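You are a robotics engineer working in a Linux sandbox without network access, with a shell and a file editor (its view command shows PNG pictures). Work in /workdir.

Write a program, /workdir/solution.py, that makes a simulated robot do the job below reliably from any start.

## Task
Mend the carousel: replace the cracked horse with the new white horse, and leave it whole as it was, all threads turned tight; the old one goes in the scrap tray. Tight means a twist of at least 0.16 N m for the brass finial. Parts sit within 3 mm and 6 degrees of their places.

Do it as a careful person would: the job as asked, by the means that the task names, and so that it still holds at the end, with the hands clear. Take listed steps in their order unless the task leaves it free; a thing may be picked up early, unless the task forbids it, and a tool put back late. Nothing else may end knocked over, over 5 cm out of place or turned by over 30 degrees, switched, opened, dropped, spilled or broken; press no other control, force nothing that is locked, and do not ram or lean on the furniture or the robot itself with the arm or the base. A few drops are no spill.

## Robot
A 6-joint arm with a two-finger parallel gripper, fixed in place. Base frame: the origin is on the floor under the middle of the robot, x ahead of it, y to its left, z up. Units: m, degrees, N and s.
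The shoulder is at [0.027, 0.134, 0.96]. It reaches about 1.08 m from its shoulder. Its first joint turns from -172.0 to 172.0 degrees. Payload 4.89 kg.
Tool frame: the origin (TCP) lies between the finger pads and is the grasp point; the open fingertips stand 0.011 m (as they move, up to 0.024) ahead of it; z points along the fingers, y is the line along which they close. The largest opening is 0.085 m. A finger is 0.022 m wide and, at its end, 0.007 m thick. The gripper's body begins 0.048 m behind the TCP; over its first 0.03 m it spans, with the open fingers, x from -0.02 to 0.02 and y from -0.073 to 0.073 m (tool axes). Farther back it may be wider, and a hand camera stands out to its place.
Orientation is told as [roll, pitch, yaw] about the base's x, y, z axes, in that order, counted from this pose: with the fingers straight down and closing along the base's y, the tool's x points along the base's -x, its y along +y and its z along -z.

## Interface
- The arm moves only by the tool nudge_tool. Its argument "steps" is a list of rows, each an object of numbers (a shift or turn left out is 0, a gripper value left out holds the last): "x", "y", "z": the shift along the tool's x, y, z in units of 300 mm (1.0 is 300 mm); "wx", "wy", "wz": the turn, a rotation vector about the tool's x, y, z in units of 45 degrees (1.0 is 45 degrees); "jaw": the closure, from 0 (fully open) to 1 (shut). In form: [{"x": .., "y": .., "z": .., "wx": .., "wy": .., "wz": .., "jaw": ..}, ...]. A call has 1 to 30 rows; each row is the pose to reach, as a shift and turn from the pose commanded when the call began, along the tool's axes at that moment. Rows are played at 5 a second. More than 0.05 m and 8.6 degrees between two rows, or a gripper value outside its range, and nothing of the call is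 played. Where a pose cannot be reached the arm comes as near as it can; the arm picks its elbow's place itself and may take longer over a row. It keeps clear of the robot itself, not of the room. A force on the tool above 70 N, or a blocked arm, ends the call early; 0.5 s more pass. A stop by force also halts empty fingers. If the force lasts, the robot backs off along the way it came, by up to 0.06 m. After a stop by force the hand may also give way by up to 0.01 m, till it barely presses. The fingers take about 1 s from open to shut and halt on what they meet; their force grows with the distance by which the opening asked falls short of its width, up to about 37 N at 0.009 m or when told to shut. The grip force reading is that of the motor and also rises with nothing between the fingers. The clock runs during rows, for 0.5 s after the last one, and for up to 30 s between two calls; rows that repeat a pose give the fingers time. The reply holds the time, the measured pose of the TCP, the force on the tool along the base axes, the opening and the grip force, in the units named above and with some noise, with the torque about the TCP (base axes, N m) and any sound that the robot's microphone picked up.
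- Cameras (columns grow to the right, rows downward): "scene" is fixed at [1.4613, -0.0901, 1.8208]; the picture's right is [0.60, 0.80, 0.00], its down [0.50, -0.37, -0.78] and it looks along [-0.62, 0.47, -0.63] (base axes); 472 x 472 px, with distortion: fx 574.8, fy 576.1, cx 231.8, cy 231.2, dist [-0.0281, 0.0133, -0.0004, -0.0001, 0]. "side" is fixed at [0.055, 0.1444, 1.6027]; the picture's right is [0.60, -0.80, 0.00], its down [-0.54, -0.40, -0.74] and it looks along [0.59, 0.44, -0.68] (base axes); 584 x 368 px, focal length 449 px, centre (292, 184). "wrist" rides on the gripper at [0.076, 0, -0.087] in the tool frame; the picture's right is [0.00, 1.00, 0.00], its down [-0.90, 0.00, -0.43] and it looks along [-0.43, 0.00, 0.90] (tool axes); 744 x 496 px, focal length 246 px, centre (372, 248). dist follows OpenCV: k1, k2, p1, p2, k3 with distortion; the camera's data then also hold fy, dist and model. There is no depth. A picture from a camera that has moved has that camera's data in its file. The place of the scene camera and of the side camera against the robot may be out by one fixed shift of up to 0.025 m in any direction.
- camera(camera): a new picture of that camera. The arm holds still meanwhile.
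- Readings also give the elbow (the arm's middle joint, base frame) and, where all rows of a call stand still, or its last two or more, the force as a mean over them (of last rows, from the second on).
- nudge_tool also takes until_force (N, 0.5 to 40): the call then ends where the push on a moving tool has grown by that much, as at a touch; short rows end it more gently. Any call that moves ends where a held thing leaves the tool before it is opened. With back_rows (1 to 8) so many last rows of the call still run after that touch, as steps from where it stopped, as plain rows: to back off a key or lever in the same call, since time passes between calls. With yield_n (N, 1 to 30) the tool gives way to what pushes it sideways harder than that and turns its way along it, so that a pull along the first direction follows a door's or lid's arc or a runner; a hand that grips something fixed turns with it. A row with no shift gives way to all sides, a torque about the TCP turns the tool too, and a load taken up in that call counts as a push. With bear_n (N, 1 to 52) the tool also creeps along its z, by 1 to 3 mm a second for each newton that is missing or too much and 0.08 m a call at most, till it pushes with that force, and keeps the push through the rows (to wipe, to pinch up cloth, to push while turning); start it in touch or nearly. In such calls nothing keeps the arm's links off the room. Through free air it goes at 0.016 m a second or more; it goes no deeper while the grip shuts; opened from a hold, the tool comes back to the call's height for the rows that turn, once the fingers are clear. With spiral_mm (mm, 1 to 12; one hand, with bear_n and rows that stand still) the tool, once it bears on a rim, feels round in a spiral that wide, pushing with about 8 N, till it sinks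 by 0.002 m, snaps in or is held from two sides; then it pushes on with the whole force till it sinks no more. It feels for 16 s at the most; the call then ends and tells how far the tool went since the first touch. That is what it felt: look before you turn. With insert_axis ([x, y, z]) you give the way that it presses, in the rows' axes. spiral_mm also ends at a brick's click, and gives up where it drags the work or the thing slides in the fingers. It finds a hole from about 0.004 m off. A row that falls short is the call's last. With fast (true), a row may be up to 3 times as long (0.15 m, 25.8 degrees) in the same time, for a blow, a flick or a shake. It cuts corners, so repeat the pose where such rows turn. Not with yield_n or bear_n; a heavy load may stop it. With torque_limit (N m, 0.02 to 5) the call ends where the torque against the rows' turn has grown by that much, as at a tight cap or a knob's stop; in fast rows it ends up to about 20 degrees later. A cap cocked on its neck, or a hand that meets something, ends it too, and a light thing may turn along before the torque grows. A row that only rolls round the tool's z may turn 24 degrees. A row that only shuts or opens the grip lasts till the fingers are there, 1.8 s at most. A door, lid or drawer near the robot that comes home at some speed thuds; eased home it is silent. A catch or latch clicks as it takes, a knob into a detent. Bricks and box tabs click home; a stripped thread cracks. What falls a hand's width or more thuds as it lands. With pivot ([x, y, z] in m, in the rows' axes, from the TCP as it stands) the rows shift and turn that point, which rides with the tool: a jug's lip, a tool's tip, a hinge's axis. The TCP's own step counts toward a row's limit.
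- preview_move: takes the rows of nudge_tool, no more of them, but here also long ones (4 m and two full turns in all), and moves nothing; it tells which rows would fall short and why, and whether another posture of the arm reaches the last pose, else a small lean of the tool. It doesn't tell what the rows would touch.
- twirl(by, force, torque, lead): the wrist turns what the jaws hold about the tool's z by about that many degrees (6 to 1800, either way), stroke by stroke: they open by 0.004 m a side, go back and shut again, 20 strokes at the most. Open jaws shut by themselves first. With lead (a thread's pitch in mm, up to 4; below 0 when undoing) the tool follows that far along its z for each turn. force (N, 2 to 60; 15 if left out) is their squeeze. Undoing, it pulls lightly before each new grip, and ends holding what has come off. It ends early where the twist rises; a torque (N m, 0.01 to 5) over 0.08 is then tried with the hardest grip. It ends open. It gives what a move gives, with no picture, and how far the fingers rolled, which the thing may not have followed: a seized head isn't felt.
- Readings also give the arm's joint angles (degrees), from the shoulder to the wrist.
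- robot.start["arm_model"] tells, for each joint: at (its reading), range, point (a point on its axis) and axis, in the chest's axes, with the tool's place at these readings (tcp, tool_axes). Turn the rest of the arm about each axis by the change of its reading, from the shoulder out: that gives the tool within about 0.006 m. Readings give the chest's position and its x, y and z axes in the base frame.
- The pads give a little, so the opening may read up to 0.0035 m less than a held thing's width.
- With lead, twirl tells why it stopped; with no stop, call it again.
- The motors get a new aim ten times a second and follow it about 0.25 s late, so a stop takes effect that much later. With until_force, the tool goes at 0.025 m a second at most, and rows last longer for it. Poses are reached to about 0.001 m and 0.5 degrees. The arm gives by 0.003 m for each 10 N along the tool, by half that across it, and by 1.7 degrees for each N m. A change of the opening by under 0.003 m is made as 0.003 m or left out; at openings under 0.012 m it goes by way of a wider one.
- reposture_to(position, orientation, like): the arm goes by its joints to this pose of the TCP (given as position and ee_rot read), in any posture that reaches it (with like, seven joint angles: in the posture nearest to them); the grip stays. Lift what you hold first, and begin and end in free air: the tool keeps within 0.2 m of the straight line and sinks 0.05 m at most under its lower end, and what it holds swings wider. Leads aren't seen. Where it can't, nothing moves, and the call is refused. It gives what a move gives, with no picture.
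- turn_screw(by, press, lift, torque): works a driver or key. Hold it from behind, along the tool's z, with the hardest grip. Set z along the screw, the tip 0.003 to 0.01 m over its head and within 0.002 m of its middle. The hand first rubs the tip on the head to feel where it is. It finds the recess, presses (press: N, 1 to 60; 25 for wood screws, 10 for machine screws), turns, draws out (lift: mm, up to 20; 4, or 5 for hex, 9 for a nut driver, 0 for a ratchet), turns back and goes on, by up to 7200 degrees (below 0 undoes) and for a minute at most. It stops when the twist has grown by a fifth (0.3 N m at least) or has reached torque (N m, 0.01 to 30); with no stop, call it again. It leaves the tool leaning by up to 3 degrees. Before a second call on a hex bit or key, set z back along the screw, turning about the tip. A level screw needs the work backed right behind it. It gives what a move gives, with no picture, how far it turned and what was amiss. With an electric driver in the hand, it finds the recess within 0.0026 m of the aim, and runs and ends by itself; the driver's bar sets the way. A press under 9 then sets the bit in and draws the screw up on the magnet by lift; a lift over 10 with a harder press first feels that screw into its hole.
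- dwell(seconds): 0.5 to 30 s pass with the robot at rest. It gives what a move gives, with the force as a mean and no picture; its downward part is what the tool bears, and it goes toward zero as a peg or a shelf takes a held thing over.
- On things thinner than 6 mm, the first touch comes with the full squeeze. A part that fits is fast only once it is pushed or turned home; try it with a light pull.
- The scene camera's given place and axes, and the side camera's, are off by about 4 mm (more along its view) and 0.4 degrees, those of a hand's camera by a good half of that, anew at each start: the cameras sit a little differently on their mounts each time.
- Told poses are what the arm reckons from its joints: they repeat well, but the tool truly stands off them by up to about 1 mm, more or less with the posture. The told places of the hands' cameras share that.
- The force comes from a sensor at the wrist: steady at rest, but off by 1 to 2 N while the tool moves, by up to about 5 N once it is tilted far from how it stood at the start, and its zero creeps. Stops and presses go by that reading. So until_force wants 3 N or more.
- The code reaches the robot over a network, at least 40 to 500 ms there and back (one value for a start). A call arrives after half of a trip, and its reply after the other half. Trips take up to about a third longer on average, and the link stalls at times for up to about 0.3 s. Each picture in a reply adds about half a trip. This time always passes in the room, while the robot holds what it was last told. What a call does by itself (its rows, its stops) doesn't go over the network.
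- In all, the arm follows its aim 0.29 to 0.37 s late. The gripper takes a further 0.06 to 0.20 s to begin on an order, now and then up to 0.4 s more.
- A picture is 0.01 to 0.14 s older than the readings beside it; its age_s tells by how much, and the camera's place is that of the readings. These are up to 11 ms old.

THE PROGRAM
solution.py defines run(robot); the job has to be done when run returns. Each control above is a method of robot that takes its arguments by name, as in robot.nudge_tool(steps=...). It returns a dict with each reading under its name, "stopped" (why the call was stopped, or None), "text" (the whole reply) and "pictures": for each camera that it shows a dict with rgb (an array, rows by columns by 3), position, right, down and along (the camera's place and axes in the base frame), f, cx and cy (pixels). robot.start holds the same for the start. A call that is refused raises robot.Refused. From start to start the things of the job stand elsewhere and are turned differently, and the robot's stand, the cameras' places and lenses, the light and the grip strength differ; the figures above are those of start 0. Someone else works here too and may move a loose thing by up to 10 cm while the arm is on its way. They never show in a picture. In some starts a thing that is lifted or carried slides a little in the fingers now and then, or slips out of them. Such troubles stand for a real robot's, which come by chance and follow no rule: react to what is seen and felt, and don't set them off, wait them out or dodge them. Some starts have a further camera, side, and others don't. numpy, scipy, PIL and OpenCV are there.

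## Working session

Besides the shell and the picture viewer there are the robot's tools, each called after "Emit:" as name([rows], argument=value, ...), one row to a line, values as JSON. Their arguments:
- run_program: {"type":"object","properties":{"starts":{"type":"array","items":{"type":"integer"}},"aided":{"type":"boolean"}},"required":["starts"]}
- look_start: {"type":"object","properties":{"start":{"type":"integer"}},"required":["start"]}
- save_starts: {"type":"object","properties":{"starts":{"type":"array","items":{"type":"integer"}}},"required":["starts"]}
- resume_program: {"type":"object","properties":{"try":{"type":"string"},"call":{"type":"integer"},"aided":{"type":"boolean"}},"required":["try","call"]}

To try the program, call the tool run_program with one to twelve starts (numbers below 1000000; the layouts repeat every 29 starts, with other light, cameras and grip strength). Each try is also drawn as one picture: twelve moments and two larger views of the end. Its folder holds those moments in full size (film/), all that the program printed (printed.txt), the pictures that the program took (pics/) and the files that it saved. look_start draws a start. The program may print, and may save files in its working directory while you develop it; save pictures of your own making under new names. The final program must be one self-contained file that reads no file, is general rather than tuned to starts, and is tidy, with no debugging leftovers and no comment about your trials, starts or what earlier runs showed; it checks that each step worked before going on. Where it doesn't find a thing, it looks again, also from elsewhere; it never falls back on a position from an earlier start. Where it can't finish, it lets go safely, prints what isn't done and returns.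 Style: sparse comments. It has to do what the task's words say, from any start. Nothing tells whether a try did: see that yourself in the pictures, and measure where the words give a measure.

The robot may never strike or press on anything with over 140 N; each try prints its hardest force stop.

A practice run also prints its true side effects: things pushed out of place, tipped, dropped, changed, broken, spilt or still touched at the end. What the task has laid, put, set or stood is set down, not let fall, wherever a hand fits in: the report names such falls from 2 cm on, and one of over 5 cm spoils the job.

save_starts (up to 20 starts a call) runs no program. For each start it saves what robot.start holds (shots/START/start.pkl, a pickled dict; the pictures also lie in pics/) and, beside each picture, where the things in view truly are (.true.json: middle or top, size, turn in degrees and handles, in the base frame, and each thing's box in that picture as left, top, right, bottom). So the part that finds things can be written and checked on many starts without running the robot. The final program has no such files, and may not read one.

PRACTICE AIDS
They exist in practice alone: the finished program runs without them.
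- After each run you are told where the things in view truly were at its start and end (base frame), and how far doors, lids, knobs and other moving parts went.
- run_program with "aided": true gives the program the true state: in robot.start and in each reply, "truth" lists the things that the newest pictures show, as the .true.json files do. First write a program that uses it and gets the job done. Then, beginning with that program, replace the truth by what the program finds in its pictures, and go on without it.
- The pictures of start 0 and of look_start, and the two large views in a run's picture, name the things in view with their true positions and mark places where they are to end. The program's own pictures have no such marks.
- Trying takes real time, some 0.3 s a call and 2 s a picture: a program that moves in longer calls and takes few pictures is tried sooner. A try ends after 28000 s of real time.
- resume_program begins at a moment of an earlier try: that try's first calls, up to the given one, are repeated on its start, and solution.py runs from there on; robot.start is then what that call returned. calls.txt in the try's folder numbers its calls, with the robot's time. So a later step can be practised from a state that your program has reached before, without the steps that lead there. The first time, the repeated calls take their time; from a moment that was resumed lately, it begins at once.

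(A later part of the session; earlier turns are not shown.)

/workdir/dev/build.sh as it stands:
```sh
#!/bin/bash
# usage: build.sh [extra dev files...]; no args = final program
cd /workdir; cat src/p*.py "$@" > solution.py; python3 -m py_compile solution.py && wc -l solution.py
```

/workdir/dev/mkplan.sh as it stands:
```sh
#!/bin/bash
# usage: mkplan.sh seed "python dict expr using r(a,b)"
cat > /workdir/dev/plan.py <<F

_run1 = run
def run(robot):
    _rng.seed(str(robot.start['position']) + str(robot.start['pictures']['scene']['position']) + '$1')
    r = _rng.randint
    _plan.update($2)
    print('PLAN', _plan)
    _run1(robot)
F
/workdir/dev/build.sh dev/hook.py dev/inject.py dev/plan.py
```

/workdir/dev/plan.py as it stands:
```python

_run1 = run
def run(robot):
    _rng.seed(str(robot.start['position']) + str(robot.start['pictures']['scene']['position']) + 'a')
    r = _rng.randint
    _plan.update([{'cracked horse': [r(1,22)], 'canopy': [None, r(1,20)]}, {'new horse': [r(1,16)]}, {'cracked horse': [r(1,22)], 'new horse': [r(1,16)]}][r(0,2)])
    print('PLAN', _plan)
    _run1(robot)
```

View /workdir/runs/048_start4046/film.png

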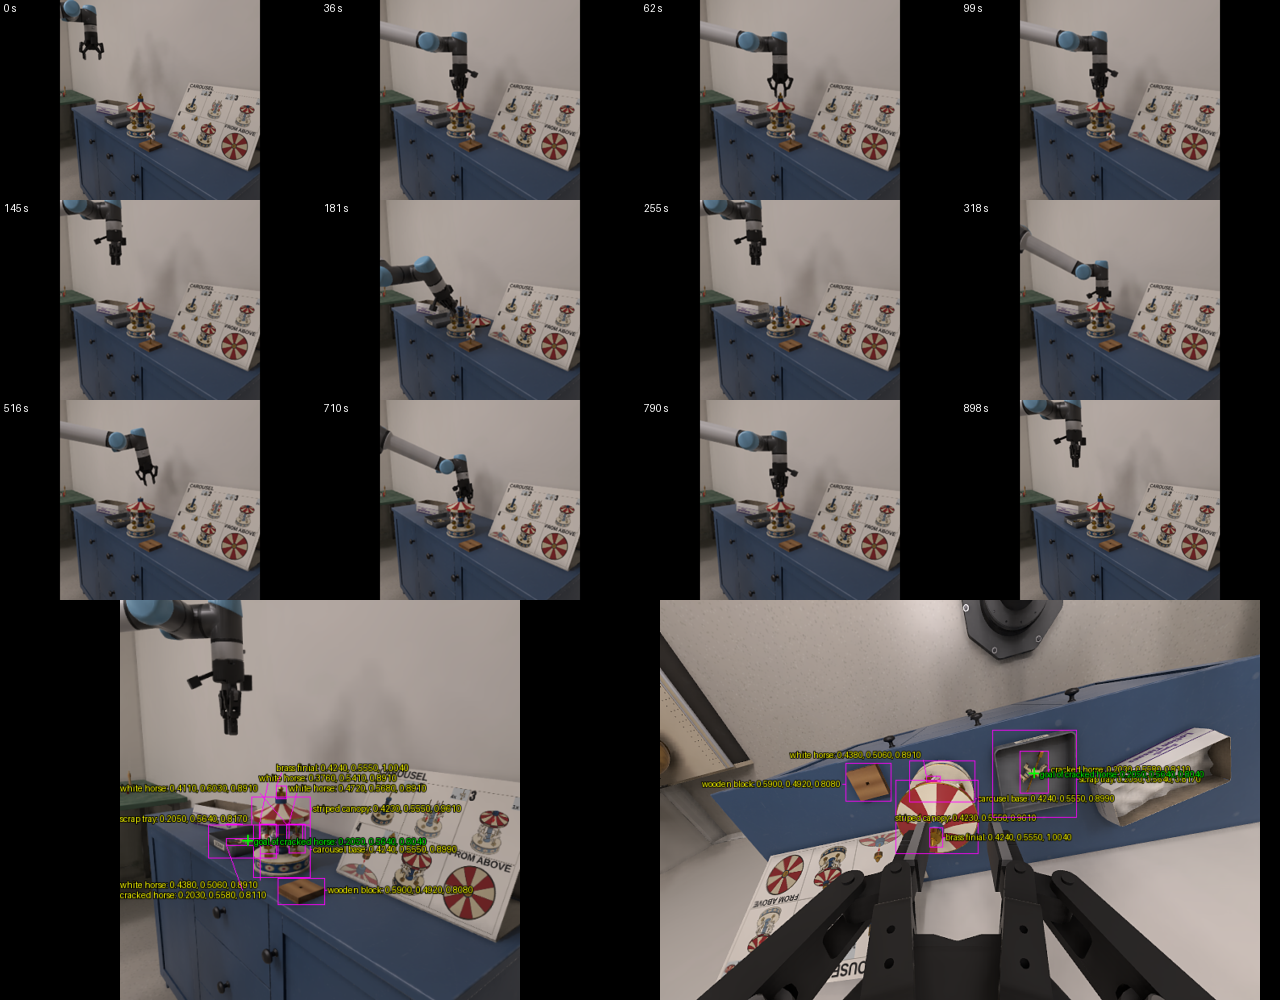

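```bash
cd /workdir; dev/mkplan.sh w1 "{'finial': [r(8,22) if r(0,1) else None, r(8,24)], ('new horse','cracked horse')[r(0,1)]: [r(8,26)]}"; cat dev/st.py
```

```text
2100 solution.py
import sys,re,glob
def story(run,maxn=22,skip=()):
    out=[]; miss=0
    for i,l in enumerate(open(f'/workdir/runs/{run}/printed.txt'),1):
        l=l.rstrip(); s=None
        m=re.match(r"SIGHTINGS (.*?) \['(v\d+)'.*?near \[(.*?)\] (?:([\d.]+) \[(.*?)\] lean (\d+) course (-?\d+))?.*?(?:TRUE \[(.*?)\] yaw \S+ tilt (\d+).*)?$",l)
        if m:
            if m[1] in skip: continue
            f=lambda t:','.join(x.strip('.') for x in t.split()) if t else ''
            tr=','.join(str(round(float(x)*1000)) for x in m[8].split(',')) if m[8] else ''
            if not m[4] or float(m[4])<0.35:
                miss+=1
                if miss>1: continue
            else: miss=0
            s=f'see {m[1]} {m[2]} near {f(m[3])}: {m[4]} {f(m[5])} l{m[6]} c{m[7]} T {tr} l{m[9]}'
        elif l.startswith('LAY'):
            m=re.match(r'LAY (.*?) \[(.*?)\].*lean (\S+).*course (\S+)',l)
            if m[1] in skip: continue
            s=f'lay {m[1]} {",".join(str(round(float(x))) for x in m[2].split())} l{float(m[3]):.0f} c{m[4]}'
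        elif l.startswith('INJECT'): s=l[:130]
        elif l.startswith('Could') and 'injected' not in l: s=l.replace('; the commanded pose is now the measured one','')[:130]; miss=0
        elif re.match(r'Traceback|\w*Error|Not done|The carousel is|.*leant|.*hardest',l): s=l[:200]
        if s: out.append(f'{i}: {s}')
    print('==',run); print('\n'.join(out if len(out)<=maxn else out[:maxn-1]+['...',out[-1]]))
if __name__=='__main__':
    import os
    for d in sorted(glob.glob(f'/workdir/runs/{sys.argv[1]}')+glob.glob(f'/workdir/runs/{sys.argv[1]}_start*'),key=lambda s:int(s.split('start')[1])):
        story(os.path.basename(d),int(sys.argv[2]) if len(sys.argv)>2 else 22,sys.argv[3:])
```

Emit:
run_program(starts=[5000,5001,5002,5003,5004,5005,5006,5007,5008,5009,5010,5011], aided=true)

```text
start 5000: the program ran to its end; ended at 763 s after 345 calls; force stops 0; side effects: carousel finial on the floor; picture: runs/049_start5000/film.png
truly, at the start (base frame, m): carousel base middle [0.475, 0.643, 0.899], turned 13.0 degrees; white horse middle [0.677, 0.521, 0.855], turned 18.0 degrees; white horse middle [0.524, 0.655, 0.891], turned 103.0 degrees; white horse middle [0.463, 0.692, 0.891], turned -167.0 degrees; white horse middle [0.426, 0.631, 0.891], turned -77.0 degrees; striped canopy middle [0.475, 0.643, 0.961], turned 13.0 degrees; brass finial middle [0.475, 0.643, 1.004], turned 13.0 degrees; cracked horse middle [0.487, 0.595, 0.891], turned 13.0 degrees; scrap tray top [0.255, 0.565, 0.804], turned 0.0 degrees; tissue box middle [-0.001, 0.629, 0.836], turned 18.0 degrees
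truly, at the end (base frame, m): carousel base middle [0.475, 0.643, 0.899], turned 13.0 degrees; white horse middle [0.487, 0.594, 0.891], turned 11.0 degrees; white horse middle [0.524, 0.655, 0.891], turned 103.0 degrees; striped canopy middle [0.475, 0.643, 0.961], turned 13.0 degrees; brass finial middle [-0.14, 0.045, 0.013], turned -152.0 degrees; cracked horse middle [0.251, 0.559, 0.811], turned -30.0 degrees; scrap tray top [0.255, 0.565, 0.804], turned 0.0 degrees; scrap tray middle [0.255, 0.565, 0.817], turned 0.0 degrees
truly, parts that move: top wrapping sideboard drawer slides from 0 (shut) to 308 (open) mm: 0 at the start, 0 to 0 on the way, 0 at the end; middle wrapping sideboard drawer slides from 0 (shut) to 308 (open) mm: 0 at the start, 0 to 0 on the way, 0 at the end
                                                                                                                                                                                                                                                                                                                                                                                                                                                                                                                                                                                                                                                                                                                                                                                                                                                                                                                                                                                                                                                                                                                                                                                                                                                                                                                                                                                                                                                                                                                                                                                                                                                           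                                                                                                                                                                                                                                                                                                                                                                                                                                                                                                                                                                                                                                                                                                                                                                                                                                                                                                                                       .

start 5001: the program ran to its end; ended at 608 s after 297 calls; force stops 0; side effects: none; picture: runs/049_start5001/film.png
truly, at the start (base frame, m): carousel base middle [0.448, 0.727, 0.899], turned -7.0 degrees; white horse middle [0.651, 0.511, 0.855], turned -18.0 degrees; white horse middle [0.498, 0.721, 0.891], turned 83.0 degrees; white horse middle [0.454, 0.777, 0.891], turned 173.0 degrees; white horse middle [0.399, 0.732, 0.891], turned -97.0 degrees; striped canopy middle [0.448, 0.727, 0.961], turned -7.0 degrees; brass finial middle [0.448, 0.727, 1.004], turned -7.0 degrees; cracked horse middle [0.443, 0.677, 0.891], turned -7.0 degrees; scrap tray top [0.255, 0.565, 0.804], turned 0.0 degrees; scrap tray middle [0.255, 0.565, 0.817], turned 0.0 degrees; tissue box middle [-0.001, 0.629, 0.836], turned 18.0 degrees
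truly, at the end (base frame, m): carousel base middle [0.448, 0.727, 0.899], turned -7.0 degrees; white horse middle [0.443, 0.677, 0.891], turned -8.0 degrees; white horse middle [0.498, 0.721, 0.891], turned 83.0 degrees; white horse middle [0.453, 0.776, 0.891], turned 173.0 degrees; white horse middle [0.399, 0.732, 0.891], turned -97.0 degrees; striped canopy middle [0.448, 0.726, 0.961], turned -7.0 degrees; brass finial middle [0.448, 0.727, 1.004], turned 56.0 degrees; cracked horse middle [0.249, 0.557, 0.811], turned -41.0 degrees; scrap tray top [0.255, 0.565, 0.804], turned 0.0 degrees; scrap tray middle [0.255, 0.565, 0.817], turned 0.0 degrees
truly, parts that move: top wrapping sideboard drawer slides from 0 (shut) to 308 (open) mm: 0 at the start, 0 to 0 on the way, 0 at the end; middle wrapping sideboard drawer slides from 0 (shut) to 308 (open) mm: 0 at the start, 0 to 0 on the way, 0 at the end
                                                                                                                                                                                                                                                                                                                                                                                                                                                                                                                                                                                                                                                                                                                                                                                                                                                                                                                                                                                                                                                                                                                                                                                                                                                                                                                                                                                                                                                                                                                              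                                                                                                                                                                                                                                                                                                                                                                                                                                                                                                                                                                                                                                                                                                                                                                                                                                                                                                                                                                                                                                                                    .

start 5002: the program ran to its end; ended at 1466 s after 477 calls; force stops 0; side effects: none; picture: runs/049_start5002/film.png
truly, at the start (base frame, m): carousel base middle [0.517, 0.594, 0.899], turned 4.0 degrees; white horse middle [0.749, 0.622, 0.855], turned -5.0 degrees; white horse middle [0.567, 0.598, 0.891], turned 94.0 degrees; white horse middle [0.512, 0.644, 0.891], turned -176.0 degrees; white horse middle [0.467, 0.59, 0.891], turned -86.0 degrees; striped canopy middle [0.517, 0.594, 0.961], turned 4.0 degrees; brass finial middle [0.517, 0.594, 1.004], turned 4.0 degrees; cracked horse middle [0.521, 0.544, 0.891], turned 4.0 degrees; scrap tray top [0.305, 0.615, 0.804], turned 0.0 degrees
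truly, at the end (base frame, m): carousel base middle [0.517, 0.594, 0.899], turned 4.0 degrees; white horse middle [0.521, 0.544, 0.891], turned 3.0 degrees; white horse middle [0.567, 0.598, 0.891], turned 94.0 degrees; white horse middle [0.513, 0.644, 0.891], turned -176.0 degrees; white horse middle [0.467, 0.59, 0.891], turned -86.0 degrees; striped canopy middle [0.517, 0.594, 0.961], turned 3.0 degrees; brass finial middle [0.517, 0.594, 1.004], turned 146.0 degrees; cracked horse middle [0.298, 0.611, 0.811], turned -34.0 degrees; scrap tray top [0.305, 0.616, 0.804], turned 0.0 degrees; scrap tray middle [0.305, 0.616, 0.817], turned 0.0 degrees
truly, parts that move: top wrapping sideboard drawer slides from 0 (shut) to 308 (open) mm: 0 at the start, 0 to 0 on the way, 0 at the end; middle wrapping sideboard drawer slides from 0 (shut) to 308 (open) mm: 0 at the start, 0 to 0 on the way, 0 at the end; right wrapping sideboard door turns from 0 (shut) to 108 (open) degrees: 0 at the start, 0 to 0 on the way, 0 at the end
                                                                                                                                                                                                                                                                                                                                                                                                                                                                                                                                                                                                                                                                                                                                                                                                                                                                                                                                                                                                                                                                                                                                                                                                                                                                                                                                                                                                      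                                                                                                                                                                                                                                                                                                                                                                                                                                                                                                                                                                                                                                                                                                                                                                                                                                                                                                                                                                                                                                                                                                                                                                                            .

start 5003: the program ran to its end; ended at 1031 s after 390 calls; force stops 0; side effects: none; picture: runs/049_start5003/film.png
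truly, at the start (base frame, m): carousel base middle [0.424, 0.555, 0.899], turned 14.0 degrees; white horse middle [0.591, 0.492, 0.855], turned 2.0 degrees; white horse middle [0.472, 0.568, 0.891], turned 104.0 degrees; white horse middle [0.376, 0.542, 0.891], turned -76.0 degrees; striped canopy middle [0.424, 0.555, 0.961], turned 14.0 degrees; brass finial middle [0.424, 0.555, 1.004], turned 14.0 degrees; cracked horse middle [0.437, 0.507, 0.891], turned 14.0 degrees; scrap tray top [0.205, 0.565, 0.804], turned 0.0 degrees
truly, at the end (base frame, m): carousel base middle [0.424, 0.555, 0.899], turned 14.0 degrees; white horse middle [0.438, 0.506, 0.891], turned 14.0 degrees; white horse middle [0.472, 0.568, 0.891], turned 104.0 degrees; white horse middle [0.376, 0.541, 0.891], turned -76.0 degrees; striped canopy middle [0.424, 0.555, 0.961], turned 14.0 degrees; brass finial middle [0.424, 0.555, 1.004], turned 47.0 degrees; cracked horse middle [0.199, 0.573, 0.811], turned 61.0 degrees; scrap tray top [0.206, 0.565, 0.804], turned 0.0 degrees; scrap tray middle [0.206, 0.565, 0.817], turned 0.0 degrees; wooden block middle [0.591, 0.491, 0.808], turned 1.0 degrees
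truly, parts that move: top wrapping sideboard drawer slides from 0 (shut) to 308 (open) mm: 0 at the start, 0 to 0 on the way, 0 at the end; middle wrapping sideboard drawer slides from 0 (shut) to 308 (open) mm: 0 at the start, 0 to 0 on the way, 0 at the end
                                                                                                                                                                                                                                                                                                                                                                                                                                                                                                                                                                                                                                                                                                                                                                                                                                                                                                                                                                                                                                                                                                                                                                                                                                                                                                                                                                                                                                                                                                                                                                                                                                                                                                                                                                                                                                                                                                                                                                                                                                                                                                                                                                                                                          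                                                                                                                                                                                                                                                                                                                                                                        .

start 5004: the program ran to its end; ended at 1128 s after 475 calls; force stops 0; side effects: none; picture: runs/049_start5004/film.png
truly, at the start (base frame, m): carousel base middle [0.617, 0.605, 0.899], turned 4.0 degrees; white horse middle [0.813, 0.544, 0.855], turned -10.0 degrees; white horse middle [0.667, 0.609, 0.891], turned 94.0 degrees; white horse middle [0.567, 0.601, 0.891], turned -86.0 degrees; striped canopy middle [0.617, 0.605, 0.961], turned 4.0 degrees; brass finial middle [0.617, 0.605, 1.004], turned 4.0 degrees; cracked horse middle [0.621, 0.555, 0.891], turned 4.0 degrees; scrap tray top [0.405, 0.615, 0.804], turned 0.0 degrees
truly, at the end (base frame, m): carousel base middle [0.617, 0.602, 0.899], turned 1.0 degrees; white horse middle [0.62, 0.552, 0.891], turned 1.0 degrees; white horse middle [0.667, 0.604, 0.891], turned 91.0 degrees; striped canopy middle [0.617, 0.602, 0.961], turned 62.0 degrees; brass finial middle [0.617, 0.602, 1.004], turned -159.0 degrees; cracked horse middle [0.402, 0.622, 0.811], turned -161.0 degrees; scrap tray top [0.405, 0.615, 0.804], turned 0.0 degrees; scrap tray middle [0.405, 0.615, 0.817], turned 0.0 degrees
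truly, parts that move: top wrapping sideboard drawer slides from 0 (shut) to 308 (open) mm: 0 at the start, 0 to 0 on the way, 0 at the end; middle wrapping sideboard drawer slides from 0 (shut) to 308 (open) mm: 0 at the start, 0 to 0 on the way, 0 at the end; right wrapping sideboard door turns from 0 (shut) to 108 (open) degrees: 0 at the start, 0 to 0 on the way, 0 at the end; left wrapping sideboard door turns from 0 (shut) to 108 (open) degrees: 0 at the start, 0 to 0 on the way, 0 at the end
                                                                                                                                                                                                                                                                                                                                                                                                                                                                                                                                                                                                                                                                                                                                                                                                                                                                                                                                                                                                                                                                                                                                                                                                                                                                                                                                                                                                                                                                                                                                                                                                                                                                                                                                                                                                                                                                                                                                                                       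                                                                                                                                                                                                                                                                                                                                                                                                                                                                                                                                                                                                                           .

start 5005: the program ran to its end; ended at 591 s after 306 calls; force stops 0; side effects: none; picture: runs/049_start5005/film.png
truly, at the start (base frame, m): carousel base middle [0.462, 0.597, 0.899], turned -19.0 degrees; white horse middle [0.704, 0.582, 0.855], turned -3.0 degrees; white horse middle [0.509, 0.581, 0.891], turned 71.0 degrees; white horse middle [0.478, 0.644, 0.891], turned 161.0 degrees; white horse middle [0.414, 0.612, 0.891], turned -109.0 degrees; striped canopy middle [0.462, 0.597, 0.961], turned -19.0 degrees; brass finial middle [0.462, 0.597, 1.004], turned -19.0 degrees; cracked horse middle [0.446, 0.549, 0.891], turned -19.0 degrees; scrap tray top [0.255, 0.615, 0.804], turned 0.0 degrees
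truly, at the end (base frame, m): carousel base middle [0.462, 0.596, 0.899], turned -20.0 degrees; white horse middle [0.446, 0.549, 0.891], turned -19.0 degrees; white horse middle [0.509, 0.581, 0.891], turned 70.0 degrees; white horse middle [0.478, 0.644, 0.891], turned 160.0 degrees; white horse middle [0.414, 0.612, 0.891], turned -110.0 degrees; striped canopy middle [0.462, 0.596, 0.961], turned -20.0 degrees; brass finial middle [0.462, 0.596, 1.004], turned 45.0 degrees; cracked horse middle [0.264, 0.611, 0.811], turned -97.0 degrees; scrap tray top [0.255, 0.615, 0.804], turned 0.0 degrees; scrap tray middle [0.255, 0.615, 0.817], turned 0.0 degrees
truly, parts that move: top wrapping sideboard drawer slides from 0 (shut) to 308 (open) mm: 0 at the start, 0 to 0 on the way, 0 at the end
                                                                                                                                                                                                                                                                                                                                                                                                                                                                                                                                                                                                                                                                                                                                                                                                                                                                                                                                                                                                                                                                                                                                                                                                                                                                                                                                                                                                                                                                                                                                                                                                                                                   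                                                                                                                                                                                                                                                                                                                                                                                                                                                                                                                                                                                                                                                                                                                                                                                                                                                                                                                                               .

start 5006: the program ran to its end; ended at 464 s after 222 calls; force stops 0; side effects: none; picture: runs/049_start5006/film.png
truly, at the start (base frame, m): carousel base middle [0.458, 0.594, 0.899], turned 5.0 degrees; white horse middle [0.645, 0.502, 0.855], turned -30.0 degrees; white horse middle [0.508, 0.6, 0.891], turned 95.0 degrees; white horse middle [0.452, 0.644, 0.891], turned -175.0 degrees; white horse middle [0.408, 0.588, 0.891], turned -85.0 degrees; striped canopy middle [0.458, 0.594, 0.961], turned 5.0 degrees; brass finial middle [0.458, 0.594, 1.004], turned 5.0 degrees; cracked horse middle [0.464, 0.544, 0.891], turned 5.0 degrees; scrap tray top [0.255, 0.565, 0.804], turned 0.0 degrees; tissue box middle [-0.002, 0.629, 0.836], turned 18.0 degrees; scrap tray middle [0.255, 0.565, 0.817], turned 0.0 degrees
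truly, at the end (base frame, m): carousel base middle [0.458, 0.594, 0.899], turned 5.0 degrees; white horse middle [0.463, 0.544, 0.891], turned 5.0 degrees; white horse middle [0.508, 0.6, 0.891], turned 95.0 degrees; white horse middle [0.452, 0.644, 0.891], turned -175.0 degrees; white horse middle [0.408, 0.588, 0.891], turned -85.0 degrees; striped canopy middle [0.458, 0.593, 0.961], turned 6.0 degrees; brass finial middle [0.47, 0.692, 0.815], turned 44.0 degrees; cracked horse middle [0.247, 0.568, 0.811], turned 82.0 degrees; scrap tray top [0.255, 0.565, 0.804], turned 0.0 degrees; scrap tray middle [0.255, 0.565, 0.817], turned 0.0 degrees; wooden block middle [0.644, 0.503, 0.808], turned -30.0 degrees
truly, parts that move: top wrapping sideboard drawer slides from 0 (shut) to 308 (open) mm: 0 at the start, 0 to 0 on the way, 0 at the end
                                                                                                                                                                                                                                                                                                                                                                                                                                                                                                                                                                                                                                                                                                                                                                                                                                                                                                                                                                                                                                                                                                                                                                                                                                                                                                                                                                                                                                                                                                                                                                                            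                                                                                                                                                                                                                                                                                                                                                                                                                                                                                                                                                                                                                                                                                                                                                                                                                                                                                                                                                                                                      .

start 5007: the program ran to its end; ended at 588 s after 307 calls; force stops 0; side effects: none; picture: runs/049_start5007/film.png
truly, at the start (base frame, m): carousel base middle [0.622, 0.593, 0.899], turned -30.0 degrees; white horse middle [0.858, 0.476, 0.855], turned -5.0 degrees; white horse middle [0.666, 0.569, 0.891], turned 60.0 degrees; white horse middle [0.646, 0.637, 0.891], turned 150.0 degrees; white horse middle [0.578, 0.617, 0.891], turned -120.0 degrees; striped canopy middle [0.622, 0.593, 0.961], turned -30.0 degrees; brass finial middle [0.622, 0.593, 1.004], turned -30.0 degrees; cracked horse middle [0.598, 0.549, 0.891], turned -30.0 degrees; scrap tray top [0.405, 0.515, 0.804], turned 0.0 degrees; tissue box middle [0.149, 0.579, 0.836], turned 18.0 degrees
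truly, at the end (base frame, m): carousel base middle [0.622, 0.593, 0.899], turned -30.0 degrees; white horse middle [0.597, 0.549, 0.891], turned -29.0 degrees; white horse middle [0.665, 0.569, 0.891], turned 60.0 degrees; white horse middle [0.646, 0.637, 0.891], turned 150.0 degrees; white horse middle [0.578, 0.617, 0.891], turned -120.0 degrees; striped canopy middle [0.622, 0.594, 0.961], turned -30.0 degrees; brass finial middle [0.622, 0.593, 1.004], turned 23.0 degrees; cracked horse middle [0.4, 0.507, 0.811], turned -32.0 degrees; scrap tray top [0.405, 0.515, 0.804], turned 0.0 degrees; scrap tray middle [0.405, 0.515, 0.817], turned 0.0 degrees
truly, parts that move: top wrapping sideboard drawer slides from 0 (shut) to 308 (open) mm: 0 at the start, 0 to 0 on the way, 0 at the end; middle wrapping sideboard drawer slides from 0 (shut) to 308 (open) mm: 0 at the start, 0 to 0 on the way, 0 at the end
                                                                                                                                                                                                                                                                                                                                                                                                                                                                                                                                                                                                                                                                                                                                                                                                                                                                                                                                                                                                                                                                                                                                                                                                                                                                                                                                                                                                                                                                                                                            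                                                                                                                                                                                                                                                                                                                                                                                                                                                                                                                                                                                                                                                                                                                                                                                                                                                                                                                                                                                                                                                                      .

start 5008: the program ran to its end; ended at 601 s after 297 calls; force stops 0; side effects: none; picture: runs/049_start5008/film.png
truly, at the start (base frame, m): carousel base middle [0.395, 0.759, 0.899], turned 7.0 degrees; white horse middle [0.612, 0.623, 0.855], turned 0.0 degrees; white horse middle [0.445, 0.766, 0.891], turned 97.0 degrees; white horse middle [0.388, 0.808, 0.891], turned -173.0 degrees; white horse middle [0.346, 0.752, 0.891], turned -83.0 degrees; striped canopy middle [0.395, 0.759, 0.961], turned 7.0 degrees; brass finial middle [0.395, 0.759, 1.004], turned 7.0 degrees; cracked horse middle [0.402, 0.709, 0.891], turned 7.0 degrees; scrap tray top [0.205, 0.665, 0.804], turned 0.0 degrees; scrap tray middle [0.205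, 0.665, 0.817], turned 0.0 degrees
truly, at the end (base frame, m): carousel base middle [0.395, 0.759, 0.899], turned 7.0 degrees; white horse middle [0.403, 0.709, 0.891], turned 7.0 degrees; white horse middle [0.445, 0.766, 0.891], turned 97.0 degrees; white horse middle [0.388, 0.808, 0.891], turned -173.0 degrees; white horse middle [0.346, 0.752, 0.891], turned -83.0 degrees; striped canopy middle [0.396, 0.759, 0.961], turned 7.0 degrees; brass finial middle [0.395, 0.759, 1.004], turned 56.0 degrees; cracked horse middle [0.205, 0.656, 0.811], turned -7.0 degrees; scrap tray top [0.205, 0.665, 0.804], turned 0.0 degrees; scrap tray middle [0.205, 0.665, 0.817], turned 0.0 degrees
truly, parts that move: top wrapping sideboard drawer slides from 0 (shut) to 308 (open) mm: 0 at the start, 0 to 0 on the way, 0 at the end; middle wrapping sideboard drawer slides from 0 (shut) to 308 (open) mm: 0 at the start, 0 to 0 on the way, 0 at the end
                                                                                                                                                                                                                                                                                                                                                                                                                                                                                                                                                                                                                                                                                                                                                                                                                                                                                                                                                                                                                                                                                                                                                                                                                                                                                                                                                                                                                                                                                             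                                                                                                                                                                                                                                                                                                                                                                                                                                                                                                                                                                                                                                                                                                                                                                                                                                                                                                                                                                                                                                                                                                     .

start 5009: the program ran to its end; ended at 707 s after 355 calls; force stops 0; side effects: none; picture: runs/049_start5009/film.png
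truly, at the start (base frame, m): carousel base middle [0.514, 0.625, 0.899], turned 42.0 degrees; white horse middle [0.742, 0.531, 0.855], turned -29.0 degrees; white horse middle [0.55, 0.66, 0.891], turned 132.0 degrees; white horse middle [0.477, 0.591, 0.891], turned -48.0 degrees; striped canopy middle [0.514, 0.625, 0.961], turned 42.0 degrees; brass finial middle [0.514, 0.625, 1.004], turned 42.0 degrees; cracked horse middle [0.548, 0.589, 0.891], turned 42.0 degrees; scrap tray top [0.305, 0.565, 0.804], turned 0.0 degrees
truly, at the end (base frame, m): carousel base middle [0.514, 0.625, 0.899], turned 42.0 degrees; white horse middle [0.548, 0.589, 0.891], turned 42.0 degrees; white horse middle [0.55, 0.659, 0.891], turned 132.0 degrees; white horse middle [0.477, 0.591, 0.891], turned -48.0 degrees; striped canopy middle [0.513, 0.625, 0.961], turned 42.0 degrees; brass finial middle [0.514, 0.625, 1.004], turned 66.0 degrees; cracked horse middle [0.303, 0.556, 0.811], turned -15.0 degrees; scrap tray top [0.305, 0.565, 0.804], turned 0.0 degrees; scrap tray middle [0.305, 0.565, 0.817], turned 0.0 degrees
truly, parts that move: top wrapping sideboard drawer slides from 0 (shut) to 308 (open) mm: 0 at the start, 0 to 0 on the way, 0 at the end
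                                                                                                                                                                                                                                                                                                                                                                                                                                                                                                                                                                                                                                                                                                                                                                                                                                                                                                                                                                                                                                                                                                                                                                                                                                                                                                                                                                                                                                                                                                                                                                                                                                                                                                                                                                                                                                                                                                                                                                                                                                                                                                                                                                                                                                                                                                                                                                                                                                                                                                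                                                                                                  .

start 5010: the program ran to its end; ended at 606 s after 306 calls; force stops 0; side effects: none; picture: runs/049_start5010/film.png
truly, at the start (base frame, m): carousel base middle [0.614, 0.634, 0.899], turned -37.0 degrees; white horse middle [0.81, 0.533, 0.855], turned 18.0 degrees; white horse middle [0.654, 0.604, 0.891], turned 53.0 degrees; white horse middle [0.573, 0.663, 0.891], turned -127.0 degrees; striped canopy middle [0.614, 0.634, 0.961], turned -37.0 degrees; brass finial middle [0.614, 0.634, 1.004], turned -37.0 degrees; cracked horse middle [0.584, 0.593, 0.891], turned -37.0 degrees; scrap tray top [0.405, 0.565, 0.804], turned 0.0 degrees
truly, at the end (base frame, m): carousel base middle [0.614, 0.634, 0.899], turned -37.0 degrees; white horse middle [0.585, 0.593, 0.891], turned -37.0 degrees; white horse middle [0.654, 0.604, 0.891], turned 53.0 degrees; white horse middle [0.574, 0.663, 0.891], turned -127.0 degrees; striped canopy middle [0.614, 0.634, 0.961], turned -37.0 degrees; brass finial middle [0.614, 0.634, 1.004], turned 100.0 degrees; cracked horse middle [0.399, 0.574, 0.811], turned -166.0 degrees; scrap tray top [0.401, 0.565, 0.804], turned -2.0 degrees; scrap tray middle [0.401, 0.565, 0.817], turned -2.0 degrees
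truly, parts that move: top wrapping sideboard drawer slides from 0 (shut) to 308 (open) mm: 0 at the start, 0 to 0 on the way, 0 at the end; middle wrapping sideboard drawer slides from 0 (shut) to 308 (open) mm: 0 at the start, 0 to 0 on the way, 0 at the end
                                                                                                                                                                                                                                                                                                                                                                                                                                                                                                                                                                                                                                                                                                                                                                                                                                                                                                                                                                                                                                                                                                                                                                                                                                                                                                                                                                                                                                                                                                                                                                                                                                                                                                                                                                                                                                                                                                                                                                                                                                                                                                                                                                                                                          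                                                                                                                                                                                                                                                                                                                                                                        .

start 5011: the program ran to its end; ended at 654 s after 327 calls; force stops 0; side effects: none; picture: runs/049_start5011/film.png
truly, at the start (base frame, m): carousel base middle [0.561, 0.657, 0.899], turned -5.0 degrees; white horse middle [0.697, 0.507, 0.855], turned -10.0 degrees; white horse middle [0.611, 0.654, 0.891], turned 85.0 degrees; white horse middle [0.564, 0.707, 0.891], turned 175.0 degrees; white horse middle [0.511, 0.661, 0.891], turned -95.0 degrees; striped canopy middle [0.561, 0.657, 0.961], turned -5.0 degrees; brass finial middle [0.561, 0.657, 1.004], turned -5.0 degrees; cracked horse middle [0.557, 0.607, 0.891], turned -5.0 degrees; scrap tray top [0.355, 0.565, 0.804], turned 0.0 degrees; tissue box middle [0.099, 0.629, 0.836], turned 18.0 degrees
truly, at the end (base frame, m): carousel base middle [0.561, 0.657, 0.899], turned -5.0 degrees; white horse middle [0.557, 0.608, 0.891], turned -6.0 degrees; white horse middle [0.611, 0.654, 0.891], turned 85.0 degrees; white horse middle [0.565, 0.707, 0.891], turned 175.0 degrees; white horse middle [0.511, 0.661, 0.891], turned -95.0 degrees; striped canopy middle [0.561, 0.657, 0.961], turned -5.0 degrees; brass finial middle [0.561, 0.657, 1.004], turned 31.0 degrees; cracked horse middle [0.35, 0.559, 0.811], turned -21.0 degrees; scrap tray top [0.355, 0.564, 0.804], turned 0.0 degrees; scrap tray middle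 [0.355, 0.564, 0.817], turned 0.0 degrees; wooden block middle [0.697, 0.499, 0.808], turned -16.0 degrees
truly, parts that move: top wrapping sideboard drawer slides from 0 (shut) to 308 (open) mm: 0 at the start, 0 to 0 on the way, 0 at the end; middle wrapping sideboard drawer slides from 0 (shut) to 308 (open) mm: 0 at the start, 0 to 0 on the way, 0 at the end
                                                                                                                                                                                                                                                                                                                                                                                                                                                                                                                                                                                                                                                                                                                                                                                                                                                                                                                                                                                                                                                                                                                                                                                                                                                                                                                                                                                                                                                                                                                                                                                                                                                                                                                                                                                                                                                                                                                                                                                                                                                                                                              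                                                                                                                                                                                                                                                                                                                                                                                                                                                                                    .
```

```bash
cd /workdir; python3 dev/st.py 049 16 | cut -c1-150; grep -h "pick_up.grip.jaws" runs/049_*/printed.txt | awk '{print $3,$7,$8,$9,$(NF-3)}'
```

```text
== 049_start5000
91: lay finial 559,519,800 l0 c0
115: lay canopy 334,744,800 l0 c0
154: lay cracked horse 223,516,807 l80 c57
168: see cracked horse v30 near 255,565,810: 0.72 250,560,810 l91 c60 T 251,559,811 l90
282: see finial v51 near 559,519,810: 0.72 559,519,814 l3 c-149 T 560,518,815 l0
290: INJECT finial row 5 of 17 screw_on.start_thread.over_rod.carry.go [0.5336, 0.5563, 0.9803] 1
302: see finial v56 near 533,556,810: 0.16 490,588,852 l146 c-162 T -140,45,13 l90
367: Could not screw the finial tight: the finial is not found.
377: see finial v86 near 533,556,810: 0.16 490,588,852 l147 c-163 T -140,45,13 l90
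442: Could not screw the finial tight: the finial is not found.
447: Not done: screw the finial tight.
== 049_start5001
88: lay finial 294,722,800 l0 c0
89: INJECT finial row 10 of 16 remove_finial.lay.carry.go [0.3004, 0.7221, 0.8788] 1
107: see finial v18 near 301,722,810: 0.81 326,726,815 l1 c173 T 326,726,815 l0
112: Could not stand the finial up: the finial is not in the fingers.
122: see finial v21 near 326,726,810: 0.76 330,779,815 l1 c-102 T 330,779,815 l0
130: lay finial 294,722,800 l0 c90
144: see finial v25 near 294,722,810: 0.75 293,723,815 l1 c-162 T 293,723,815 l0
159: lay canopy 458,542,800 l0 c0
190: lay cracked horse 228,512,807 l80 c63
191: INJECT cracked horse row 5 of 17 scrap_old.lay.carry.go [0.2637, 0.5766, 0.9134] 1
203: see cracked horse v38 near 253,560,810: 0.79 259,574,811 l90 c49 T 261,573,811 l90
212: lay cracked horse 216,521,807 l80 c49
226: see cracked horse v43 near 255,566,810: 0.81 248,558,811 l90 c49 T 249,557,811 l90
301: see finial v57 near 294,723,810: 0.72 293,723,815 l2 c-82 T 293,723,815 l0
391: The carousel is mended.
== 049_start5002
87: lay finial 332,754,800 l0 c0
88: INJECT finial row 15 of 21 remove_finial.lay.carry.go [0.3465, 0.7414, 0.8454] 0
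105: see finial v18 near 346,741,810: 0.52 357,717,816 l6 c141 T 357,716,815 l0
110: Could not stand the finial up: the fingers met something on their way to the finial.
120: see finial v21 near 357,716,810: 0.40 357,716,815 l0 c114 T 357,716,815 l0
126: lay finial 332,754,800 l0 c-90
127: INJECT finial row 18 of 30 retrieve_finial.stand.lay.carry.go [0.3388, 0.7408, 0.8505] 0
139: see finial v25 near 338,742,810: 0.72 335,741,815 l3 c-98 T 335,741,815 l0
154: lay canopy 452,784,800 l0 c0
186: lay cracked horse 269,568,807 l80 c54
200: see cracked horse v38 near 305,616,810: 0.77 297,611,811 l90 c55 T 298,611,811 l90
218: INJECT new horse row 4 of 12 fit_new.carry.go [0.6307, 0.5513, 0.9301] 0
236: see new horse v47 near 631,559,810: 0.71 648,637,807 l90 c173 T 648,639,807 l90
245: lay new horse 340,754,804 l80 c130
265: see new horse v53 near 302,799,810: 0.83 307,791,808 l98 c131 T 308,792,809 l98
...
613: The carousel is mended.
== 049_start5003
102: lay finial 449,715,800 l0 c0
128: lay canopy 329,745,800 l0 c0
157: INJECT cracked horse row 0 of 14 scrap_old.search.travel.go [0.2088, 0.5535, 1.0601] 0
169: see cracked horse v28 near 207,564,810: 0.70 248,569,822 l72 c27 T 247,570,823 l73
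181: lay cracked horse 156,598,808 l80 c-33
195: see cracked horse v33 near 205,565,810: 0.76 199,572,810 l90 c-28 T 199,573,811 l90
265: see finial v47 near 449,714,810: 0.69 449,714,815 l5 c-133 T 449,714,815 l0
273: INJECT finial row 5 of 18 screw_on.start_thread.over_rod.carry.go [0.4415, 0.664, 0.9579] 0
285: see finial v52 near 442,664,810: 0.90 496,701,808 l123 c3 T 495,701,809 l123
290: lay finial 445,714,817 l123 c11
304: see finial v56 near 450,715,810: 0.89 460,706,808 l125 c37 T 459,706,809 l123
309: lay finial 305,701,812 l90 c-169
324: see finial v60 near 299,700,810: 0.60 292,698,812 l91 c-169 T 291,698,812 l90
329: lay finial 299,705,812 l90 c-89
343: see finial v64 near 299,700,810: 0.77 299,690,812 l90 c-91 T 299,690,812 l90
...
497: The carousel is mended.
== 049_start5004
86: lay finial 432,765,800 l0 c0
87: INJECT finial row 8 of 20 remove_finial.lay.carry.go [0.5027, 0.7032, 0.9069] 1
104: see finial v18 near 503,703,810: 0.63 519,688,815 l4 c-130 T 520,688,815 l0
109: lay finial 447,765,800 l0 c90
110: INJECT finial row 8 of 14 retrieve_finial.stand.lay.carry.go [0.4517, 0.7555, 0.8535] 0
122: see finial v22 near 454,757,810: 0.71 453,751,814 l3 c-120 T 454,751,815 l0
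139: lay canopy 567,795,800 l0 c0
177: lay cracked horse 387,671,808 l80 c-72
191: see cracked horse v37 near 406,615,810: 0.82 403,622,810 l90 c-72 T 402,622,811 l90
210: INJECT new horse row 4 of 10 fit_new.carry.go [0.7016, 0.5406, 0.9513] 0
228: see new horse v46 near 702,549,810: 0.84 721,530,806 l90 c-146 T 721,531,807 l90
258: see new horse v53 near 812,543,810: 0.72 815,563,822 l90 c70 T 816,563,823 l90
269: lay new horse 303,584,804 l80 c-150
290: see new horse v59 near 252,554,810: 0.82 258,558,806 l89 c-151 T 258,559,807 l90
359: Could not put the canopy back: stopped in row 10: the held thing left the tool.
...
611: The carousel is mended.
== 049_start5005
92: lay finial 517,757,800 l0 c0
118: lay canopy 397,787,800 l0 c0
144: INJECT cracked horse row 3 of 11 scrap_old.carry.go [0.2937, 0.5879, 0.9216] 0
156: see cracked horse v27 near 296,598,810: 0.64 246,568,811 l90 c174 T 245,566,811 l90
161: Could not lay the cracked horse in the tray: the cracked horse is not in the fingers.
171: see cracked horse v30 near 236,569,810: 0.30 242,642,812 l92 c-4 T 240,641,811 l90
178: see cracked horse v33 near 252,642,810: 0.81 241,643,812 l91 c174 T 240,641,811 l90
189: lay cracked horse 314,610,808 l80 c175
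203: see cracked horse v38 near 256,616,810: 0.81 264,613,812 l90 c173 T 264,611,811 l90
273: see finial v52 near 518,758,810: 0.74 517,757,816 l5 c-106 T 517,757,815 l0
281: INJECT finial row 12 of 17 screw_on.start_thread.over_rod.carry.go [0.4617, 0.5983, 1.0357] 1
299: see finial v58 near 462,598,810: 0.39 480,777,808 l122 c48 T 476,773,815 l0
306: see finial v61 near 475,771,810: 0.74 477,773,816 l6 c-108 T 476,773,815 l0
399: The carousel is mended.
== 049_start5006
89: lay finial 483,754,800 l0 c0
115: lay canopy 363,739,800 l0 c0
143: INJECT cracked horse row 9 of 11 scrap_old.carry.go [0.2563, 0.5535, 0.9489] 0
155: see cracked horse v27 near 255,564,810: 0.75 271,515,811 l90 c-9 T 271,517,811 l90
165: lay cracked horse 196,573,807 l80 c-8
179: see cracked horse v32 near 255,565,810: 0.79 247,566,811 l90 c-8 T 247,568,811 l90
254: see finial v46 near 483,753,810: 0.78 482,753,815 l4 c-142 T 483,753,815 l0
263: INJECT finial row 9 of 18 screw_on.start_thread.over_rod.carry.go [0.4673, 0.6514, 0.9976] 0
275: see finial v51 near 467,652,810: 0.45 467,690,817 l25 c-158 T 470,692,815 l0
282: see finial v54 near 471,692,810: 0.73 470,692,815 l4 c156 T 470,692,815 l0
283: Could not screw the finial tight: the finial lies where the fingers cannot get at it.
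293: see finial v57 near 471,691,810: 0.75 470,691,815 l4 c151 T 470,692,815 l0
294: Could not screw the finial tight: the finial lies where the fingers cannot get at it.
299: Not done: screw the finial tight.
== 049_start5007
91: lay finial 752,497,800 l0 c0
115: lay canopy 482,692,800 l0 c0
145: lay cracked horse 376,463,808 l80 c60
146: INJECT cracked horse row 6 of 17 scrap_old.lay.carry.go [0.4143, 0.5292, 0.9099] 0
158: see cracked horse v28 near 403,511,810: 0.75 426,532,812 l90 c59 T 427,533,811 l90
173: lay cracked horse 375,464,808 l80 c59
187: see cracked horse v33 near 405,514,810: 0.75 399,507,812 l90 c59 T 400,507,811 l90
259: see finial v47 near 752,498,810: 0.81 751,497,816 l6 c-132 T 752,498,815 l0
268: INJECT finial row 5 of 17 screw_on.start_thread.over_rod.carry.go [0.7054, 0.5321, 0.9845] 1
280: see finial v52 near 706,532,810: 0.81 723,520,816 l3 c-102 T 723,521,815 l0
287: lay finial 482,662,800 l0 c70
301: see finial v56 near 482,662,810: 0.81 481,661,816 l7 c-116 T 481,663,815 l0
399: The carousel is mended.
== 049_start5008
94: lay finial 495,648,800 l0 c0
118: lay canopy 240,844,800 l0 c0
149: lay cracked horse 147,668,808 l80 c-3
150: INJECT cracked horse row 2 of 23 scrap_old.lay.carry.go [0.2135, 0.6548, 0.9203] 0
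162: see cracked horse v29 near 202,661,810: 0.76 218,673,811 l90 c83 T 219,673,811 l90
176: lay cracked horse 198,606,807 l80 c83
190: see cracked horse v34 near 206,665,810: 0.80 204,655,811 l90 c83 T 205,656,811 l90
262: see finial v48 near 495,649,810: 0.79 495,648,815 l3 c-116 T 495,649,815 l0
269: INJECT finial row 5 of 17 screw_on.start_thread.over_rod.carry.go [0.4544, 0.6931, 0.9852] 1
282: see finial v53 near 455,693,810: 0.65 474,679,816 l11 c-76 T 474,681,815 l0
292: lay finial 255,814,800 l0 c-110
306: see finial v57 near 256,813,810: 0.79 256,814,815 l3 c-77 T 256,814,815 l0
389: The carousel is mended.
== 049_start5009
94: lay finial 643,530,800 l0 c0
121: lay canopy 388,755,800 l0 c0
153: lay cracked horse 288,508,808 l80 c73
168: see cracked horse v28 near 305,564,810: 0.76 302,556,810 l90 c75 T 303,556,811 l90
190: INJECT new horse row 8 of 17 fit_new.carry.go [0.6458, 0.57, 0.9239] 0
208: see new horse v37 near 643,576,810: 0.83 671,572,807 l90 c116 T 672,572,807 l90
213: lay new horse 612,510,804 l80 c-170
233: see new horse v43 near 553,501,810: 0.84 562,505,806 l90 c-169 T 562,506,807 l90
328: see finial v58 near 642,530,810: 0.77 642,531,815 l1 c149 T 643,530,815 l0
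335: INJECT finial row 7 of 17 screw_on.start_thread.over_rod.carry.go [0.5721, 0.582, 0.9893] 1
347: see finial v63 near 572,582,810: 0.78 593,566,815 l2 c-58 T 593,566,815 l0
357: lay finial 373,695,800 l0 c70
371: see finial v67 near 374,696,810: 0.78 373,696,815 l0 c-80 T 374,696,815 l0
462: The carousel is mended.
== 049_start5010
90: lay finial 533,509,800 l0 c0
114: lay canopy 473,749,800 l0 c0
144: INJECT cracked horse row 2 of 11 scrap_old.carry.go [0.4493, 0.5688, 0.9338] 0
156: see cracked horse v27 near 455,576,810: 0.67 540,554,807 l90 c-75 T 540,553,807 l90
172: lay cracked horse 390,622,808 l80 c-75
186: see cracked horse v32 near 405,565,810: 0.82 402,576,811 l90 c-75 T 401,575,811 l90
260: see finial v46 near 534,510,810: 0.72 520,518,815 l1 c-74 T 520,517,815 l0
267: INJECT finial row 11 of 16 screw_on.start_thread.over_rod.carry.go [0.6131, 0.6329, 1.0362] 1
284: see finial v52 near 613,633,810: 0.66 536,526,807 l125 c-52 T 536,525,809 l123
291: see finial v55 near 531,532,810: 0.76 536,526,807 l126 c-50 T 536,525,809 l123
297: lay finial 486,717,807 l38 c50
311: see finial v59 near 488,719,810: 0.76 484,716,815 l3 c-103 T 485,716,815 l0
399: The carousel is mended.
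== 049_start5011
97: lay finial 496,517,800 l0 c0
124: lay canopy 391,742,800 l0 c0
157: lay cracked horse 331,512,807 l80 c65
171: see cracked horse v28 near 355,565,810: 0.76 349,559,811 l90 c69 T 350,559,811 l90
192: INJECT new horse row 7 of 9 fit_new.carry.go [0.6248, 0.5825, 0.9656] 0
210: see new horse v37 near 625,590,810: 0.69 743,585,807 l90 c37 T 742,586,807 l90
217: see new horse v40 near 751,591,810: 0.80 743,585,807 l90 c37 T 742,586,807 l90
222: lay new horse 659,542,804 l80 c-170
245: see new horse v47 near 602,532,810: 0.88 612,534,807 l90 c-170 T 612,533,807 l90
338: see finial v62 near 497,517,810: 0.77 497,517,815 l1 c-179 T 496,517,815 l0
429: The carousel is mended.
retrieve_finial.stand.pick_up.grip.jaws [-0.1, -14.9, -7.4] w0.0000
retrieve_finial.stand.pick_up.grip.jaws [0.0, -30.1, 53.6] w0.0252
scrap_old.take_old.pick_up.grip.jaws [0.0, 20.0, 49.6] w0.0039
retrieve_finial.stand.pick_up.grip.jaws [0.1, -14.9, -91.1] w0.0252
fit_new.stand_new.pick_up.grip.jaws [-0.2, 40.0, -32.8] w0.0040
fit_new.stand_new.pick_up.grip.jaws [0.1, -14.9, 130.5] w0.0040
fit_new.stand_new.pick_up.grip.jaws [-0.1, 20.0, -43.9] w0.0040
fit_new.stand_new.pick_up.grip.jaws [0.2, -15.1, -10.3] w0.0123
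fit_new.stand_new.pick_up.grip.jaws [0.2, -30.2, 69.9] w0.0040
fit_new.stand_new.pick_up.grip.jaws [0.1, -15.1, 64.9] w0.0127
fit_new.stand_new.pick_up.grip.jaws [-0.1, 10.1, 70.4] w0.0123
fit_new.stand_new.pick_up.grip.jaws [0.0, 19.9, -29.3] w0.0040
scrap_old.take_old.pick_up.grip.jaws [0.0, 20.3, 26.7] w0.0129
screw_on.take_finial.stand.pick_up.grip.jaws [0.0, -14.8, -51.5] w0.0283
screw_on.take_finial.stand.pick_up.grip.jaws [-0.1, -0.3, -143.5] w0.0245
screw_on.take_finial.stand.pick_up.grip.jaws [0.2, 0.0, 11.0] w0.0245
screw_on.take_finial.stand.pick_up.grip.jaws [0.2, 40.0, -90.3] w0.0245
retrieve_finial.stand.pick_up.grip.jaws [0.0, -15.4, 9.6] w0.0252
fit_new.stand_new.pick_up.grip.jaws [0.0, -29.9, 33.7] w0.0040
fit_new.stand_new.pick_up.grip.jaws [0.3, 20.3, -109.7] w0.0040
fit_new.stand_new.pick_up.grip.jaws [-0.2, 40.0, -150.9] w0.0040
screw_on.take_finial.stand.pick_up.grip.jaws [0.2, -29.5, -48.0] w0.0248
screw_on.take_finial.stand.pick_up.grip.jaws [0.1, 0.2, 49.8] w0.0248
screw_on.take_finial.stand.pick_up.grip.jaws [0.0, -29.9, 55.0] w0.0248
screw_on.take_finial.stand.pick_up.grip.jaws [0.0, -41.9, 52.1] w0.0244
scrap_old.take_old.pick_up.grip.jaws [0.1, 20.0, 174.3] w0.0000
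scrap_old.take_old.pick_up.grip.jaws [0.1, 0.0, 174.4] w0.0040
scrap_old.take_old.pick_up.grip.jaws [-0.2, -29.9, 170.9] w0.0124
scrap_old.take_old.pick_up.grip.jaws [0.2, 0.0, 59.1] w0.0041
screw_on.take_finial.stand.pick_up.grip.jaws [-0.1, 40.1, -101.8] w0.0252
scrap_old.take_old.pick_up.grip.jaws [0.1, 20.1, 83.1] w0.0041
screw_on.take_finial.stand.pick_up.grip.jaws [-0.1, -41.7, 103.5] w0.0245
fit_new.stand_new.pick_up.grip.jaws [0.3, 40.0, -64.0] w0.0041
fit_new.stand_new.pick_up.grip.jaws [-0.2, 39.9, -168.8] w0.0041
screw_on.take_finial.stand.pick_up.grip.jaws [-0.2, -29.7, 121.8] w0.0252
scrap_old.take_old.pick_up.grip.jaws [0.0, 40.0, -75.0] w0.0041
screw_on.take_finial.stand.pick_up.grip.jaws [0.4, 55.0, -49.6] w0.0243
fit_new.stand_new.pick_up.grip.jaws [0.0, -29.9, 61.5] w0.0041
fit_new.stand_new.pick_up.grip.jaws [-0.1, 40.0, -169.8] w0.0041
```

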